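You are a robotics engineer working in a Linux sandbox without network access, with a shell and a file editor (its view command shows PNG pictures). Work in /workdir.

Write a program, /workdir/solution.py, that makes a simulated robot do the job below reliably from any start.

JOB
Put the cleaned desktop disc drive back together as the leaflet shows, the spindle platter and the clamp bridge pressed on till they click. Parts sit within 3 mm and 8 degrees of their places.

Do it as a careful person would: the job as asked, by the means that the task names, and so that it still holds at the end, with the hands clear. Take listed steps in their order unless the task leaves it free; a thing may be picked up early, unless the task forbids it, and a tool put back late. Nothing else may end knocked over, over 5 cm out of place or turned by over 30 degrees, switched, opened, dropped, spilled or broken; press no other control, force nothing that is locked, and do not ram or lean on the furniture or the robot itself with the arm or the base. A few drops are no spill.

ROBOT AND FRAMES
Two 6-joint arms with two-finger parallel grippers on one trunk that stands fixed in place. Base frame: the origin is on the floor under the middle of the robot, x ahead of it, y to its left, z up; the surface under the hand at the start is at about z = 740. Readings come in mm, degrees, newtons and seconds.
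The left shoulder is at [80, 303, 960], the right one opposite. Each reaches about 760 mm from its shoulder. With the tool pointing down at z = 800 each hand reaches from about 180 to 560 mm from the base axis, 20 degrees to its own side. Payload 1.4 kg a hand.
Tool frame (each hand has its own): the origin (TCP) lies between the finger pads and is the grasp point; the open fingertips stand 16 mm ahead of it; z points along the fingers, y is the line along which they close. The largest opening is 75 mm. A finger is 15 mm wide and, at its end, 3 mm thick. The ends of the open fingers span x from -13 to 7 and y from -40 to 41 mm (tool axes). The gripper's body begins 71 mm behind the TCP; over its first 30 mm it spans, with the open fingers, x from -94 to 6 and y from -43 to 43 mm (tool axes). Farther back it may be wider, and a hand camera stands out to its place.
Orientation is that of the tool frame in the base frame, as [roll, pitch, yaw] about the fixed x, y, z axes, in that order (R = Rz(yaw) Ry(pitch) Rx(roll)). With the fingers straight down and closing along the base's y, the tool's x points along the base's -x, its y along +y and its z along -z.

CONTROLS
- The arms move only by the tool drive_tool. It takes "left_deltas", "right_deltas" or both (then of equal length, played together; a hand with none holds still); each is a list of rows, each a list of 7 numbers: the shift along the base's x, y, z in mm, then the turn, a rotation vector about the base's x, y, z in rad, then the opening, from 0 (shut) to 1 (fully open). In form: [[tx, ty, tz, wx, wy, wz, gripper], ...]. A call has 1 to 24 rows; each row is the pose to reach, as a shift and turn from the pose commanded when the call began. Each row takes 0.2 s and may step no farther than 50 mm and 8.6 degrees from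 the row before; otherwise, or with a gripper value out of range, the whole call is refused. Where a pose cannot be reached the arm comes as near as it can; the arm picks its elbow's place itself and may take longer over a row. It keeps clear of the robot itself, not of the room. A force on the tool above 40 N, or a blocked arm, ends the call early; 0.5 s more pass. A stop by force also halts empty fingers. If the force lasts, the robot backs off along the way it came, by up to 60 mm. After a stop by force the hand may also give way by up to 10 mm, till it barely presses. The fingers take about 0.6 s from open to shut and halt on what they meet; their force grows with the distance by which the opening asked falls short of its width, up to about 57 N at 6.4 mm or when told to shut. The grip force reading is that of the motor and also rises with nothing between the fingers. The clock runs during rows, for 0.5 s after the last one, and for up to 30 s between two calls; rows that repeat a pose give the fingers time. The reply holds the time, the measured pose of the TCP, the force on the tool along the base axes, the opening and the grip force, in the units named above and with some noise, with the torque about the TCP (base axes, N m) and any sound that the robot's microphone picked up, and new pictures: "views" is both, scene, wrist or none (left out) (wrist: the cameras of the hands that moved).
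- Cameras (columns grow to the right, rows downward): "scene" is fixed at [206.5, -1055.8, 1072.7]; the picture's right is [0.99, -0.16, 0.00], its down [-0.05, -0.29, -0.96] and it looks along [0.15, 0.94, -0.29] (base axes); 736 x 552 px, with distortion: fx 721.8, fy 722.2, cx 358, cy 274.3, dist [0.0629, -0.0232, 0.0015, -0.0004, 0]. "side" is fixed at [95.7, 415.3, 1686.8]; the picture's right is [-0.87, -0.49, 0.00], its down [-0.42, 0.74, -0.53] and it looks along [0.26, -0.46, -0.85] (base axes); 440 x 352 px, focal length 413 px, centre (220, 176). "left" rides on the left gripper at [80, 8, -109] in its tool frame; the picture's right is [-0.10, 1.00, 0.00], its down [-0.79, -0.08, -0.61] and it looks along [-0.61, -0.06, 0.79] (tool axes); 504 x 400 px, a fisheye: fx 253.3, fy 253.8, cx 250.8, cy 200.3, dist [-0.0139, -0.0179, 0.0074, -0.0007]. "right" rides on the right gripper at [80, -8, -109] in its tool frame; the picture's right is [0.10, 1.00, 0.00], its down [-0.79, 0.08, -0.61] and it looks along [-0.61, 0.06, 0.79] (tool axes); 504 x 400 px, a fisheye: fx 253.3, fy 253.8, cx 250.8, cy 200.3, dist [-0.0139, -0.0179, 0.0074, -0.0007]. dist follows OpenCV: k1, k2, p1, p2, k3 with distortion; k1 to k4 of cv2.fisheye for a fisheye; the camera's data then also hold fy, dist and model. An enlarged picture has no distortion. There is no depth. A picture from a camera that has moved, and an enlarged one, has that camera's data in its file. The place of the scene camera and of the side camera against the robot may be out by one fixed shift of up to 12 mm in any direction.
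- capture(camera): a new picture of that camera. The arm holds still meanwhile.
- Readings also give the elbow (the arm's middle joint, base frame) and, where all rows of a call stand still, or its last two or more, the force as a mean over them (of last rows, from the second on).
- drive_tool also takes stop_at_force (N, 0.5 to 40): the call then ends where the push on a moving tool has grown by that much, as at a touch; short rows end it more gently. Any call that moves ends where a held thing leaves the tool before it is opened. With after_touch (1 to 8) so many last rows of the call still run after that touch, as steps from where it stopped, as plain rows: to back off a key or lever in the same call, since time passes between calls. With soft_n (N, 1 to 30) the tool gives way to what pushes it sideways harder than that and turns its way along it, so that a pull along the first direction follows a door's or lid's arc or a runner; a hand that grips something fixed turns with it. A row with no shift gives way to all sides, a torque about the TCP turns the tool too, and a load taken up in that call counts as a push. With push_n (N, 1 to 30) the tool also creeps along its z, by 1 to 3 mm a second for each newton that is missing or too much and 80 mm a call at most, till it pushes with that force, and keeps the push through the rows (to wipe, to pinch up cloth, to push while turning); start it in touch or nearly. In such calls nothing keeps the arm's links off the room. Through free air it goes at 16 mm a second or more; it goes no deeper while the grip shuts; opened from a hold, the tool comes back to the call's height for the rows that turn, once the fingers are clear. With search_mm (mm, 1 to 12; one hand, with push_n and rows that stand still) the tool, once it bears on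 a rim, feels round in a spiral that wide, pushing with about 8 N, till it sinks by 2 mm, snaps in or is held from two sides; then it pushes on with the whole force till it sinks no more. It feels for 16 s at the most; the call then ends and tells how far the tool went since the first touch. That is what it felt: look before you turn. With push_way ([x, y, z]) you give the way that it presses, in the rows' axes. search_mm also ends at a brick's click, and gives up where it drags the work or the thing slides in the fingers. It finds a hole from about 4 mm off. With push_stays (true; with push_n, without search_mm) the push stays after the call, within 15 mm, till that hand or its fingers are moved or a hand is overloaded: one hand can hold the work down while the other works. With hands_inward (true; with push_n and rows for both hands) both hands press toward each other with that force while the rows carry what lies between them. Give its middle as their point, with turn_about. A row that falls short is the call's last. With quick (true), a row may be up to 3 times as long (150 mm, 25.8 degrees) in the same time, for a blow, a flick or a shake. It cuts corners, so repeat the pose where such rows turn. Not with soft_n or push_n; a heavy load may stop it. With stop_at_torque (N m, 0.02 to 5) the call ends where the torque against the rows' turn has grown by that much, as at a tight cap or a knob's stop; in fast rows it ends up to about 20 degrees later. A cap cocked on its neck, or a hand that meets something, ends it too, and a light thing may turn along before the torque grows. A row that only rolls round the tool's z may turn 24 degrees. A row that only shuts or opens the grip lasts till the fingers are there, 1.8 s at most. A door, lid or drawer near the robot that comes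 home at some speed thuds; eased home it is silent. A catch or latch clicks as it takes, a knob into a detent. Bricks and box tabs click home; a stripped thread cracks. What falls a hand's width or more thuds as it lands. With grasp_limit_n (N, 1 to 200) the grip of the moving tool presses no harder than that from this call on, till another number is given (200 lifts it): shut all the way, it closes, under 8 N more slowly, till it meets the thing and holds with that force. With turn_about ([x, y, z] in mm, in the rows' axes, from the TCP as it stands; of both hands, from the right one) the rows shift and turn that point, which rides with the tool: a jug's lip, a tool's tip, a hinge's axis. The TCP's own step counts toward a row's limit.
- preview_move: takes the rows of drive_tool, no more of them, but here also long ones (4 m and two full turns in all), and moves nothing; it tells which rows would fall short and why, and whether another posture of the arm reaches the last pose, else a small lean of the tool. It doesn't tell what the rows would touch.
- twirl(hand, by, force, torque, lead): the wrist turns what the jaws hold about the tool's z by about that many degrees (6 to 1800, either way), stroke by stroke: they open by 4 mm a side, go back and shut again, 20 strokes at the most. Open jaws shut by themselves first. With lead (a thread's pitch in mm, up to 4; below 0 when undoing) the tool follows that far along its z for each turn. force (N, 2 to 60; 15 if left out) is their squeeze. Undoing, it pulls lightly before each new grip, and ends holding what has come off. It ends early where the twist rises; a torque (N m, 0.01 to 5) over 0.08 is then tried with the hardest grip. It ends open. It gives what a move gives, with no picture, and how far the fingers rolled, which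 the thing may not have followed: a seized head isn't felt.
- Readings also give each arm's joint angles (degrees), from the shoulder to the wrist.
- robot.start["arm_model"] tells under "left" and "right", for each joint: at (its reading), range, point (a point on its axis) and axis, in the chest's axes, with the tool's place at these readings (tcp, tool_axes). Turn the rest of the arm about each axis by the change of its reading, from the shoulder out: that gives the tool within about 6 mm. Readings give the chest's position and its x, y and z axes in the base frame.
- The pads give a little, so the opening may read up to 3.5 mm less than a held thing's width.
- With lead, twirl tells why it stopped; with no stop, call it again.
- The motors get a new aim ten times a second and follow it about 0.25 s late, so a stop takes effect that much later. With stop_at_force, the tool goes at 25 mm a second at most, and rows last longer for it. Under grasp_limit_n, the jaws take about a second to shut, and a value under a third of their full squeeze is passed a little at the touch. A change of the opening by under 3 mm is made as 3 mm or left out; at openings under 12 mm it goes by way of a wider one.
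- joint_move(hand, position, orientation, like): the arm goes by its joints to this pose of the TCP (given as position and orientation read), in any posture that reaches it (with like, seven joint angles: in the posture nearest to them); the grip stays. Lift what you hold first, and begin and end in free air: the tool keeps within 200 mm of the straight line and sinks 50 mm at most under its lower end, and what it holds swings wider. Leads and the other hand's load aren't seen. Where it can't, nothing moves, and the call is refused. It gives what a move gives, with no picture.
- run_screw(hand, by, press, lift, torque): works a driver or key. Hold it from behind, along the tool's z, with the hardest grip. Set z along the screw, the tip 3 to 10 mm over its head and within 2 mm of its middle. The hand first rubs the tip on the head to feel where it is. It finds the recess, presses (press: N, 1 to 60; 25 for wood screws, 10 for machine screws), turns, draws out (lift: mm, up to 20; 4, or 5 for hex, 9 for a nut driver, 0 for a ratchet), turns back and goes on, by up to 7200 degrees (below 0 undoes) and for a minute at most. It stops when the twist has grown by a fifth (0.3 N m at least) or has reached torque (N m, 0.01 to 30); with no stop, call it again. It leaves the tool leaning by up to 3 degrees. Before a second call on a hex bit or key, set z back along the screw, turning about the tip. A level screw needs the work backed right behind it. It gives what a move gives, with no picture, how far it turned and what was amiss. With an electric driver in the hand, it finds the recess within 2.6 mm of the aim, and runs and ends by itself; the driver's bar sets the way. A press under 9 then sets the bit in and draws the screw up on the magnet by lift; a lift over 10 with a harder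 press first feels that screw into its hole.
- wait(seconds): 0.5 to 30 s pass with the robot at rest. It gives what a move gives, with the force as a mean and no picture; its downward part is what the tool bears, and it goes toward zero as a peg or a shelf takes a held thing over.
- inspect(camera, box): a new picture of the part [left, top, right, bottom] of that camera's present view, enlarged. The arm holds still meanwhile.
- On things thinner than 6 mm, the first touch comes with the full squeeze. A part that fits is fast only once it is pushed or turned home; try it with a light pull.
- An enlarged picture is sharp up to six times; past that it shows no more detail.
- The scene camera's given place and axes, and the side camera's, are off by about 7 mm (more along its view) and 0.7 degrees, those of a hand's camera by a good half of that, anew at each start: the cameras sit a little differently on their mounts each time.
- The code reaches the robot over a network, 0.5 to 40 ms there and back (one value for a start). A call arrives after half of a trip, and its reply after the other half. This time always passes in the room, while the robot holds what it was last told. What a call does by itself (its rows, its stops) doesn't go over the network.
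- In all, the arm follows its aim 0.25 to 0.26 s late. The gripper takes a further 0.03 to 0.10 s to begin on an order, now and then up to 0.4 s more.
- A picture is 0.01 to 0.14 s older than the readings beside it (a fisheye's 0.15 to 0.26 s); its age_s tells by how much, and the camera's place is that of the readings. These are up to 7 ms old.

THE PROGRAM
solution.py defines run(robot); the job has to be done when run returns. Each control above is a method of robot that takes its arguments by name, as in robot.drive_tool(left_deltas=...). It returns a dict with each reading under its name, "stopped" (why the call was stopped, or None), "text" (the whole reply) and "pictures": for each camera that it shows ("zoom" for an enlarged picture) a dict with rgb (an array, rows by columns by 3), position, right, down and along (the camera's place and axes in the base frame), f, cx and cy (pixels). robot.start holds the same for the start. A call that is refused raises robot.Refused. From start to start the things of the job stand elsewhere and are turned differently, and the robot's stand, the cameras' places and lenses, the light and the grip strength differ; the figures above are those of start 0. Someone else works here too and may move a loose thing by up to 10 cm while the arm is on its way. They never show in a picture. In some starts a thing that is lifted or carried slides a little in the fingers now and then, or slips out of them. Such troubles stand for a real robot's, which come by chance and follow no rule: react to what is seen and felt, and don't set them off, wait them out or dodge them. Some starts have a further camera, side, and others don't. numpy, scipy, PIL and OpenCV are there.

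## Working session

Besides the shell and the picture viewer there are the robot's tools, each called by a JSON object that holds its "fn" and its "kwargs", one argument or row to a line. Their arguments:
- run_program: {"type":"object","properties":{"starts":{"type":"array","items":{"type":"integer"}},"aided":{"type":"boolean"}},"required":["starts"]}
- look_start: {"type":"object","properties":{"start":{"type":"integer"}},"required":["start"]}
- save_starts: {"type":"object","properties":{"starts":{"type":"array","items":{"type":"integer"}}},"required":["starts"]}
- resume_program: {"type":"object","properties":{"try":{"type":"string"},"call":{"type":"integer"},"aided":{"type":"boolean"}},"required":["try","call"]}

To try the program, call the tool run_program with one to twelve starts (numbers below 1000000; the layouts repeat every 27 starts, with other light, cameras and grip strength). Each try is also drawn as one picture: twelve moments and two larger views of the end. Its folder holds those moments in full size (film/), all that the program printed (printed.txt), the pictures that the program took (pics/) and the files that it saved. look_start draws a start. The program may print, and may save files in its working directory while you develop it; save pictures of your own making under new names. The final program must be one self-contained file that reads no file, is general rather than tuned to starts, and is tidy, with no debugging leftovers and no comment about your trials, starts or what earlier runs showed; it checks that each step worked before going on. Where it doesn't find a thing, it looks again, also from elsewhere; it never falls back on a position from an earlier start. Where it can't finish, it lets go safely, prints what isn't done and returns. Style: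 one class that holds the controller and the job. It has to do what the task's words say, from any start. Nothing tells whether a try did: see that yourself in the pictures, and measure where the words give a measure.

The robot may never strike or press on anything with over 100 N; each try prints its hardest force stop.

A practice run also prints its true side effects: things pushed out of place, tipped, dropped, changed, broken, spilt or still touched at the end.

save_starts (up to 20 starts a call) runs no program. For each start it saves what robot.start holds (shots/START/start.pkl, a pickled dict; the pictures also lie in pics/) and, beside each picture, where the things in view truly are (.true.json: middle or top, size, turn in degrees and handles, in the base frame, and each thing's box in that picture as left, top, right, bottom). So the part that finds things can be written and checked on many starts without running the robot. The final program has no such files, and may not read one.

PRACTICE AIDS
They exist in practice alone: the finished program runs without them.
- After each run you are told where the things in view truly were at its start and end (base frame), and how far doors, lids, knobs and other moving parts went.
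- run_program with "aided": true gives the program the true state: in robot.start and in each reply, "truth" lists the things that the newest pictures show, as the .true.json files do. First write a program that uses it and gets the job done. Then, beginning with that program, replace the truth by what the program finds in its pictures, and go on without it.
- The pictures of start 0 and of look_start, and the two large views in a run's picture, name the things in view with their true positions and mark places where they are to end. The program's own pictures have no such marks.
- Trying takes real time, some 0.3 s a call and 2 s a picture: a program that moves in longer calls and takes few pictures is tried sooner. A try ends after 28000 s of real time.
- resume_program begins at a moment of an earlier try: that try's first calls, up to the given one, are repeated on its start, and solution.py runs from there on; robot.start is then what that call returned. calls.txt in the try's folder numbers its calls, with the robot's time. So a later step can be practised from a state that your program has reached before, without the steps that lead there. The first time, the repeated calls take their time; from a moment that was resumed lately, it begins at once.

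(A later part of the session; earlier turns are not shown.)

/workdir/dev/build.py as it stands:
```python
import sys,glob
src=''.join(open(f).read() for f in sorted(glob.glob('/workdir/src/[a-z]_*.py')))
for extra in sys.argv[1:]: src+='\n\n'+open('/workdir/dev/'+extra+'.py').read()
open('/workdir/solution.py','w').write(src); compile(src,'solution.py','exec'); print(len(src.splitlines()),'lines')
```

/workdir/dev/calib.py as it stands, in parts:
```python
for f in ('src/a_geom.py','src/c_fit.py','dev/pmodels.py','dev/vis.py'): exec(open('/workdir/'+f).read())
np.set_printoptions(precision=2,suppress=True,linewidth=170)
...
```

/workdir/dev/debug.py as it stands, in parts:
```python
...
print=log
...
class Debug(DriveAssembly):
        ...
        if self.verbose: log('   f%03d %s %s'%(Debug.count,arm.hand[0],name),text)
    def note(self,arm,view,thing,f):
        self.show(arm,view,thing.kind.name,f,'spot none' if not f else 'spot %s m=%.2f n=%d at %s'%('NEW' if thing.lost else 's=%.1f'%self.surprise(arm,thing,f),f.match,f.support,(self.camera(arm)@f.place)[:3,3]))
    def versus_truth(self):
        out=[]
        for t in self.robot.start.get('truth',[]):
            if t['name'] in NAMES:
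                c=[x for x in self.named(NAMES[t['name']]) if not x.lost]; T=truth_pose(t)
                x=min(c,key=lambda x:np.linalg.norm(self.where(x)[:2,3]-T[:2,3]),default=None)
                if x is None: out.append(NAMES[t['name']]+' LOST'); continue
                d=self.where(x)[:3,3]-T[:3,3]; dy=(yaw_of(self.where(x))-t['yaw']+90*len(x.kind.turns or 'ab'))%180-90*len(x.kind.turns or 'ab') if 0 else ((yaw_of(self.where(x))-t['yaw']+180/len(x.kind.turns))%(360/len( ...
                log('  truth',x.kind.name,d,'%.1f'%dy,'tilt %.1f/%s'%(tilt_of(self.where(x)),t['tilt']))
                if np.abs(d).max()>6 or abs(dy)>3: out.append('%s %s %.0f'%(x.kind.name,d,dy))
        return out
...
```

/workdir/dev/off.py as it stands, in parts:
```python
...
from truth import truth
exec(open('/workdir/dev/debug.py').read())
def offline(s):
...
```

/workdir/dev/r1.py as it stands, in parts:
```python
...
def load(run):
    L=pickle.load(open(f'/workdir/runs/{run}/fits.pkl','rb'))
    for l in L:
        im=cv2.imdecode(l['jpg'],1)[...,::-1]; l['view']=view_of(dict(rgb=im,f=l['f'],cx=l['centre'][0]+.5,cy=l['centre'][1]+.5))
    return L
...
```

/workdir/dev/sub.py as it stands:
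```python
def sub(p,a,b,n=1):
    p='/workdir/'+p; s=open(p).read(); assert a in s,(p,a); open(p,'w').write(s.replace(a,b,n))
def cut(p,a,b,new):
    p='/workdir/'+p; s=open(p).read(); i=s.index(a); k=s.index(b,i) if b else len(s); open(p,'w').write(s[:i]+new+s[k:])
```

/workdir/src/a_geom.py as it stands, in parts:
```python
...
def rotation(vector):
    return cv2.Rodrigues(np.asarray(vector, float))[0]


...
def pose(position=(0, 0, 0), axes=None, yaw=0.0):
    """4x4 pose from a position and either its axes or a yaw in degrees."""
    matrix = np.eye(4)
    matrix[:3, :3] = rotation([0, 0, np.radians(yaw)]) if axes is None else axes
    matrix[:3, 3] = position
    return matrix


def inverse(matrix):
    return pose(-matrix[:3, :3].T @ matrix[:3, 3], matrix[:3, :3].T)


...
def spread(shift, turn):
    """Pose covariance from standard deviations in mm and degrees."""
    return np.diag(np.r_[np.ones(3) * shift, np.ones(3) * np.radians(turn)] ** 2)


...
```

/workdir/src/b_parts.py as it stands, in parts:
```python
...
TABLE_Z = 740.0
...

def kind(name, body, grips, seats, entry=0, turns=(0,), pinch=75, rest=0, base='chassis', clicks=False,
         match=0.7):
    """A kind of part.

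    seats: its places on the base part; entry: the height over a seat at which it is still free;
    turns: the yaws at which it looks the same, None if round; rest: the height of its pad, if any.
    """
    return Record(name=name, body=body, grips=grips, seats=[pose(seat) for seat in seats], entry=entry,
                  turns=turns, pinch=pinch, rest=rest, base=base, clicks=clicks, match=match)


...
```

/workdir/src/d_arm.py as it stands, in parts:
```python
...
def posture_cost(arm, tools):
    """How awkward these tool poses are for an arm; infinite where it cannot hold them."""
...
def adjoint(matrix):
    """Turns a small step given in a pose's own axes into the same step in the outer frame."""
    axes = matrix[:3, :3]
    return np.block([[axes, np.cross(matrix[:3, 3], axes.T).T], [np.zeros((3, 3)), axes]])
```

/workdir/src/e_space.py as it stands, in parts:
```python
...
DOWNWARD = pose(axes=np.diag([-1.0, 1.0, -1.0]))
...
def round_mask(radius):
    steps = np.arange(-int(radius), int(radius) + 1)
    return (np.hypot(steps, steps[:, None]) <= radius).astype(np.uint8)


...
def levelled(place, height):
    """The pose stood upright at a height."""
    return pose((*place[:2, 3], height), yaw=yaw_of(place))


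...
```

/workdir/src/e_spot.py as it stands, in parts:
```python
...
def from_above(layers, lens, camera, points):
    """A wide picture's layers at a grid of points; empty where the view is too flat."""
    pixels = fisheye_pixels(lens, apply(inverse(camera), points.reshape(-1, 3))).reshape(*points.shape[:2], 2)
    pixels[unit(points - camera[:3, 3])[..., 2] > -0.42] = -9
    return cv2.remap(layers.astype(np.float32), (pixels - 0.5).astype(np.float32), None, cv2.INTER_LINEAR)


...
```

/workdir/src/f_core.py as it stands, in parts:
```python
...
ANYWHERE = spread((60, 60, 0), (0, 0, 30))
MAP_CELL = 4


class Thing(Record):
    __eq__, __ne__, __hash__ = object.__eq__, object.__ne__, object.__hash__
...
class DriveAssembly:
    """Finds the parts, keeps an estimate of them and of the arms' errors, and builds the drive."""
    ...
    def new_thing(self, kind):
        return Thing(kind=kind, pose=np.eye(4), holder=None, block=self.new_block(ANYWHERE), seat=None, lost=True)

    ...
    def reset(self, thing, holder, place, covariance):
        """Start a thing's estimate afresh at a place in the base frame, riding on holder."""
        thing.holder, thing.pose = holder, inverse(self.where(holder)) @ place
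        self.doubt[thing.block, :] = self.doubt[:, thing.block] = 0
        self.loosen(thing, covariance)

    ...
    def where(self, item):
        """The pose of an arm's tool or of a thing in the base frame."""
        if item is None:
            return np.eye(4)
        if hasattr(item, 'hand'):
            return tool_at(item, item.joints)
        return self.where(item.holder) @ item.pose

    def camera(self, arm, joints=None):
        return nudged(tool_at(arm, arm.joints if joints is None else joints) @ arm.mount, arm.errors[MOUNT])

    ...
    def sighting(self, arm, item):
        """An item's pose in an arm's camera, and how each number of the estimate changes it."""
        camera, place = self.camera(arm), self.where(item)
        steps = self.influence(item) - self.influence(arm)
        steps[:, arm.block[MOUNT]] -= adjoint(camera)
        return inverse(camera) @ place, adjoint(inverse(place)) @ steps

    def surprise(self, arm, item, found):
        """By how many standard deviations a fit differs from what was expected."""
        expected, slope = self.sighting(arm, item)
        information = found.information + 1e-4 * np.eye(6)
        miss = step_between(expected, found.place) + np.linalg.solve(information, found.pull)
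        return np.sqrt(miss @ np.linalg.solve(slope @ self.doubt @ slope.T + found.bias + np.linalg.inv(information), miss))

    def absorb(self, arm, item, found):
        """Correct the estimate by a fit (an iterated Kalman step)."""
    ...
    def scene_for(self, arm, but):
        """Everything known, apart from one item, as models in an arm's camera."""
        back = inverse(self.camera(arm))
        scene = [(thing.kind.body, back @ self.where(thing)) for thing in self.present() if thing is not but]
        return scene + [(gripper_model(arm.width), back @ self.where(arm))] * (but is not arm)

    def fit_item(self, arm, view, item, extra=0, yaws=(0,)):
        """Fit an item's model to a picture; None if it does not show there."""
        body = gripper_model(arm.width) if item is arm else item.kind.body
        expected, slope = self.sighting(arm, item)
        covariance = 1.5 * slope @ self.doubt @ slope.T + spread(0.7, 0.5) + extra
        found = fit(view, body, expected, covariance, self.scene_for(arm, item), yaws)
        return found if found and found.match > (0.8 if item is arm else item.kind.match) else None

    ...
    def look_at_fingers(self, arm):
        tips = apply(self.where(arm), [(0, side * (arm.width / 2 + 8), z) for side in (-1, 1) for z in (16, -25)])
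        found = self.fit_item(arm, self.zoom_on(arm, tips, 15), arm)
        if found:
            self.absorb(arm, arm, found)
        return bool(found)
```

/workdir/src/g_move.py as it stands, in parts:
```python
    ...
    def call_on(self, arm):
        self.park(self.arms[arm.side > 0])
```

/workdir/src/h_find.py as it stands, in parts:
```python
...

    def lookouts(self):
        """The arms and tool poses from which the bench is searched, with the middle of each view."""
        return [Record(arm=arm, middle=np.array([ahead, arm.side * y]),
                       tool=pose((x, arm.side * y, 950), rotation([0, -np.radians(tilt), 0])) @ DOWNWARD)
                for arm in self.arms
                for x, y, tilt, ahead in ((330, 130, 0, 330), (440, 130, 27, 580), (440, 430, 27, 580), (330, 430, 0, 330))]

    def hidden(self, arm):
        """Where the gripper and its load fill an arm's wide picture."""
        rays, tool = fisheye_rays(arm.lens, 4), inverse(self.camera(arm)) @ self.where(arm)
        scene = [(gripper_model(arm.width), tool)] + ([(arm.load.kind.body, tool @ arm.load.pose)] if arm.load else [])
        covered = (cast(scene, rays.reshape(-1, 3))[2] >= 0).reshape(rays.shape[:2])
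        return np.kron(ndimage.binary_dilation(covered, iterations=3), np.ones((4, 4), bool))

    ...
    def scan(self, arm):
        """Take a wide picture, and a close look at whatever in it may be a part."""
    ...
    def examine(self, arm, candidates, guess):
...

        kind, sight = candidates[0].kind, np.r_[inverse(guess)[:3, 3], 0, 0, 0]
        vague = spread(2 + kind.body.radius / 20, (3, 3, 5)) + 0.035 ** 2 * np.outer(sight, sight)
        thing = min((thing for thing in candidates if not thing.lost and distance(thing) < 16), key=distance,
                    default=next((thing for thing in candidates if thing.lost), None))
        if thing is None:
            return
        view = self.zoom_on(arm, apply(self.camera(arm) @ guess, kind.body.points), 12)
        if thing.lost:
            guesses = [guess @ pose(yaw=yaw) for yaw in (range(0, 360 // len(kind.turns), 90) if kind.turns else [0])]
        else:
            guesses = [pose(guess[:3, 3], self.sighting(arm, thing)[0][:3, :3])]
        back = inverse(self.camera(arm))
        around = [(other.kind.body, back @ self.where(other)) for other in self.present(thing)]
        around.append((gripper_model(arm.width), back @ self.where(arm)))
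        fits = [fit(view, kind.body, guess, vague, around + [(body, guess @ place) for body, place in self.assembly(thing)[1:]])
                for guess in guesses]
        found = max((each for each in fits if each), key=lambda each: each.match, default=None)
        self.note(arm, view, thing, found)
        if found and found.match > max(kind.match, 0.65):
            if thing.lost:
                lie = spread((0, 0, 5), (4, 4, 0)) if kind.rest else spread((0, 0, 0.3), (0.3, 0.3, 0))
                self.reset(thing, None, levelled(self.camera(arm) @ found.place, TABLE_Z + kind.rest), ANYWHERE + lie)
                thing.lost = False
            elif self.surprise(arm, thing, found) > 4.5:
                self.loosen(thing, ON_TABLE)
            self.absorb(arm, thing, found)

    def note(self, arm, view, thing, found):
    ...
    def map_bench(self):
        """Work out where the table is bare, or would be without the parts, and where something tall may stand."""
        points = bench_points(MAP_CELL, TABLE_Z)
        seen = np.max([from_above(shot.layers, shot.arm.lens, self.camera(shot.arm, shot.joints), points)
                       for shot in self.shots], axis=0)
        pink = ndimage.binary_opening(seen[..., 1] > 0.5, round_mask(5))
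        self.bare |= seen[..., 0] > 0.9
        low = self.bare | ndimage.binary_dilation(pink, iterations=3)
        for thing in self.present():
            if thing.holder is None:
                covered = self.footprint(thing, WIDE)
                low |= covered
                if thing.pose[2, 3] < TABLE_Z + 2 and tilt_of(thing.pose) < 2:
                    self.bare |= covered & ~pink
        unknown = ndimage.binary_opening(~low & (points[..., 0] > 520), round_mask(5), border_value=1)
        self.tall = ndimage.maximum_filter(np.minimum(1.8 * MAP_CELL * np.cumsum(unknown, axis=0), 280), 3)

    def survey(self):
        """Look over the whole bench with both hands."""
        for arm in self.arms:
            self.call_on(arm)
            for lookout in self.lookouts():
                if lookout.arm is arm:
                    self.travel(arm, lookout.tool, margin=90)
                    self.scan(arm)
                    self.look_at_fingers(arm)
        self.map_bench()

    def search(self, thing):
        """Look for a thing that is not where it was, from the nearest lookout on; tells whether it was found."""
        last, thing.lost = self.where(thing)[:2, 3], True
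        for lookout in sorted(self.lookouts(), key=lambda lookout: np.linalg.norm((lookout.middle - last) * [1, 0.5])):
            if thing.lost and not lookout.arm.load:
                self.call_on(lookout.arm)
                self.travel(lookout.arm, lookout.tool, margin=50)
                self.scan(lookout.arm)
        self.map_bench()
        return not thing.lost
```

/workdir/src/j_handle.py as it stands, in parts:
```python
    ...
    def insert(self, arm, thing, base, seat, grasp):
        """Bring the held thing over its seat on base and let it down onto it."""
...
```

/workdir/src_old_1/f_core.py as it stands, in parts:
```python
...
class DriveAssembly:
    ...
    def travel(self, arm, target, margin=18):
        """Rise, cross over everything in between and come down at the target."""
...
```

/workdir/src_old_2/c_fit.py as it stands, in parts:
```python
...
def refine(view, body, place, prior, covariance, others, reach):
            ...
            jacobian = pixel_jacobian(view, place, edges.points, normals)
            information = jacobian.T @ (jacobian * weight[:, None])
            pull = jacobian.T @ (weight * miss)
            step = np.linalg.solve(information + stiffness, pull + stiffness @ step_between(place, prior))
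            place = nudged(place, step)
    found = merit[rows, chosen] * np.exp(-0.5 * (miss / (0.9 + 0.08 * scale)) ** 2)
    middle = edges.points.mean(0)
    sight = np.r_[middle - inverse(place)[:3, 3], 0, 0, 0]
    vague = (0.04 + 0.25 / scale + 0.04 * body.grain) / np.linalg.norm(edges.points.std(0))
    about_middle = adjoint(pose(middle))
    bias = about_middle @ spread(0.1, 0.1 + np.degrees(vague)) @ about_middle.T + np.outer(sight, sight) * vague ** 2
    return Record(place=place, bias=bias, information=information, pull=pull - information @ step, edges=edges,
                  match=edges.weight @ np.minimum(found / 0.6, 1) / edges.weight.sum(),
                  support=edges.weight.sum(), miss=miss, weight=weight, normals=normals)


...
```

View /workdir/view/a.png

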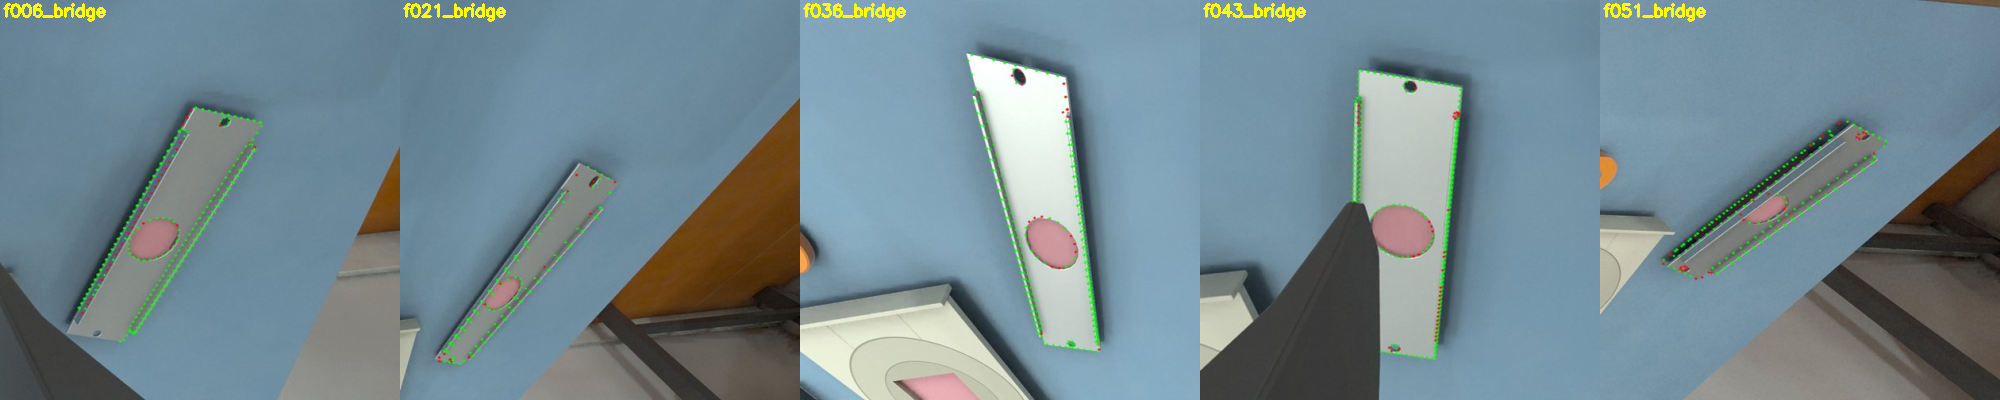

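```bash
cd /workdir; export OMP_NUM_THREADS=1 OPENBLAS_NUM_THREADS=1; python3 - <<'E'
import sys; sys.path.insert(0,'dev')
from sub import *
cut('src/c_fit.py',"    vague = (0.04","    return Record(place=place, bias","""    vague = 0.04 + 0.25 / scale + 0.04 * body.grain
    scatter = np.cov(edges.points.T)
    turns = vague ** 2 * np.linalg.inv((np.trace(scatter) + 0.1) * np.eye(3) - scatter) * 2 / 3
    bias = adjoint(pose(middle)) @ (spread(0.1, 0.15) + block_diag(np.zeros((3, 3)), turns)) @ adjoint(pose(middle)).T
    bias += np.outer(sight, sight) * vague ** 2 / np.trace(scatter)
""")
sub('src/e_spot.py',"> -0.42]","> -0.47]")
cut('src/h_find.py',"    def lookouts(","    def hidden(",'''    def lookouts(self, aside=0):
        """The arms and tool poses from which the bench is searched, with the middle of each view."""
        return [Record(arm=arm, middle=np.array([ahead, arm.side * y + aside]),
                       tool=pose((x, arm.side * y + aside, z), rotation([0, -np.radians(tilt), 0])) @ DOWNWARD)
                for arm in self.arms
                for (x, z, tilt, ahead), y in ((NEAR_VIEW, 130), (FAR_VIEW, 130), (FAR_VIEW, 400), (NEAR_VIEW, 400))]

''')
sub('src/f_core.py',"MAP_CELL = 4\n","MAP_CELL = 4\n# The tool's x, z and tilt for a view of the bench, and the x that is then in the middle of it.\nNEAR_VIEW, FAR_VIEW = (345, 950, 0, 340), (490, 975, 26, 620)\n")
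cut('src/h_find.py',"        if thing.lost:\n            guesses","        back = inverse(self.camera(arm))\n        around",'''        if thing.lost:
            guesses = [guess @ pose(yaw=yaw) for yaw in (range(0, 360 // len(kind.turns), 90) if kind.turns else [0])]
        else:
            expected, slope = self.sighting(arm, thing)
            guesses = [pose(guess[:3, 3], expected[:3, :3])]
            vague[3:, 3:] = (1.5 * slope @ self.doubt @ slope.T + spread(0, 0.5))[3:, 3:]
''')
cut('src/h_find.py',"        if found and found.match > max(","    def note(",'''        if found and found.match > max(kind.match, 0.65):
            if thing.lost or self.surprise(arm, thing, found) > 6:
                if not thing.lost and found.match < thing.match:
                    return
                self.reset(thing, None, levelled(self.camera(arm) @ found.place, TABLE_Z + kind.rest), ANYWHERE + kind.lie)
                thing.lost, thing.match = False, found.match
            self.absorb(arm, thing, found)

''')
sub('src/h_find.py',"""ndimage.binary_opening(~low & (points[..., 0] > 520), round_mask(5), border_value=1)""","""ndimage.binary_opening(~low & (points[..., 0] > 520), round_mask(5))""")
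cut('src/h_find.py',"    def survey(",None,'''    def survey(self):
        """Look over the whole bench with both hands, and once more from other places if a part is missing."""
        for aside in (0, -70):
            for lookout in self.lookouts(aside):
                if not aside or any(thing.lost for thing in self.things):
                    self.scan_from(lookout)
                    self.look_at_fingers(lookout.arm)
        self.map_bench()

    def scan_from(self, lookout):
        self.call_on(lookout.arm)
        self.travel(lookout.arm, lookout.tool, margin=60)
        self.scan(lookout.arm)

    def search(self, thing, views):
        """Look for a lost thing from up to so many lookouts around its last place; tells whether it was found."""
        last = self.where(thing)[:2, 3]
        lookouts = [lookout for aside in (0, -70, 60) for lookout in self.lookouts(aside) if not lookout.arm.load]
        for lookout in sorted(lookouts, key=lambda lookout: np.linalg.norm((lookout.middle - last) * [1, 0.5]))[:views]:
            if thing.lost:
                self.scan_from(lookout)
        self.map_bench()
        return not thing.lost
''')
sub('src/f_core.py',"seat=None, lost=True)","seat=None, lost=True,\n                     match=0)")
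sub('src/b_parts.py',"rest=0, base='chassis', clicks=False,\n         match=0.7)","rest=0, slant=0.3, base='chassis',\n         clicks=False, match=0.7)")
sub('src/b_parts.py',"rest=rest, base=base, clicks=clicks, match=match)","rest=rest, base=base, clicks=clicks, match=match,\n                  lie=spread((0, 0, 5 if rest else 0.3), (slant, slant, 0)))")
sub('src/b_parts.py',"rest: the height of its pad, if any.","rest: the height of its pad, if any;\n    slant: how far from level it may lie.")
sub('src/b_parts.py',"rest=9","rest=9, slant=1.5",2); sub('src/b_parts.py',"rest=4","rest=4, slant=5"); sub('src/b_parts.py',"rest=7","rest=7, slant=1.5")
sub('src/f_core.py',"found.match > (0.8 if","found.match > (0.72 if")
sub('dev/debug.py',"if np.abs(d).max()>6 or abs(dy)>3","if np.abs(d).max()>20 or abs(d[2])>4 or abs(dy)>4")
E
grep -n "rest=" src/b_parts.py; cat > /tmp/a.py <<'E'
exec(open('/workdir/dev/env.py').read())
class Rb: pass
for s in (0,5,11):
    r=Rb(); r.start=pickle.load(open(f'/workdir/shots/{s}/start.pkl','rb')); j=DriveAssembly(r)
    for a in (0,-70,60): print(np.array([posture_cost(l.arm,l.tool) for l in j.lookouts(a)]))
print({k.name:len(k.grasps) for k in j.kinds.values()})
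E
timeout 100 python3 /tmp/a.py
```

```text
131:def kind(name, body, grips, seats, entry=0, turns=(0,), pinch=75, rest=0, slant=0.3, base='chassis',
140:                  turns=turns, pinch=pinch, rest=rest, base=base, clicks=clicks, match=match,
156:             [(0, 20, 3.3)], entry=8.1, rest=9, slant=1.5),
161:             [(0, 19, 12.6)], entry=8.7, rest=4, slant=5),
167:             [(0, -4.3, 19.3)], entry=10.5, rest=7, slant=1.5),
169:             [(0, SPINDLE_ROW, 36.6)], entry=7.2, turns=(0, 180), rest=9, slant=1.5, clicks=True),
[0.15 0.05 0.02 0.05 0.15 0.05 0.02 0.05]
[0.46 0.12 0.   0.02 0.05 0.02 0.05 0.15]
[0.06 0.02 0.05 0.13 0.39 0.08 0.   0.03]
[0.15 0.05 0.02 0.06 0.16 0.05 0.02 0.05]
[0.47 0.12 0.   0.02 0.06 0.02 0.05 0.15]
[0.06 0.02 0.05 0.13 0.4  0.08 0.   0.03]
[0.16 0.05 0.02 0.06 0.15 0.05 0.02 0.06]
[0.47 0.12 0.   0.02 0.05 0.02 0.05 0.16]
[0.06 0.02 0.05 0.13 0.4  0.08 0.   0.03]
{'chassis': 144, 'board': 36, 'damper': 270, 'yellow gear': 270, 'red gear': 270, 'white gear': 270, 'deck': 100, 'platter': 270, 'pickup': 36, 'loader': 108, 'bridge': 54, 'clamp': 270}
```

```bash
cd /workdir; python3 dev/build.py debug x8
```

```text
1525 lines
```

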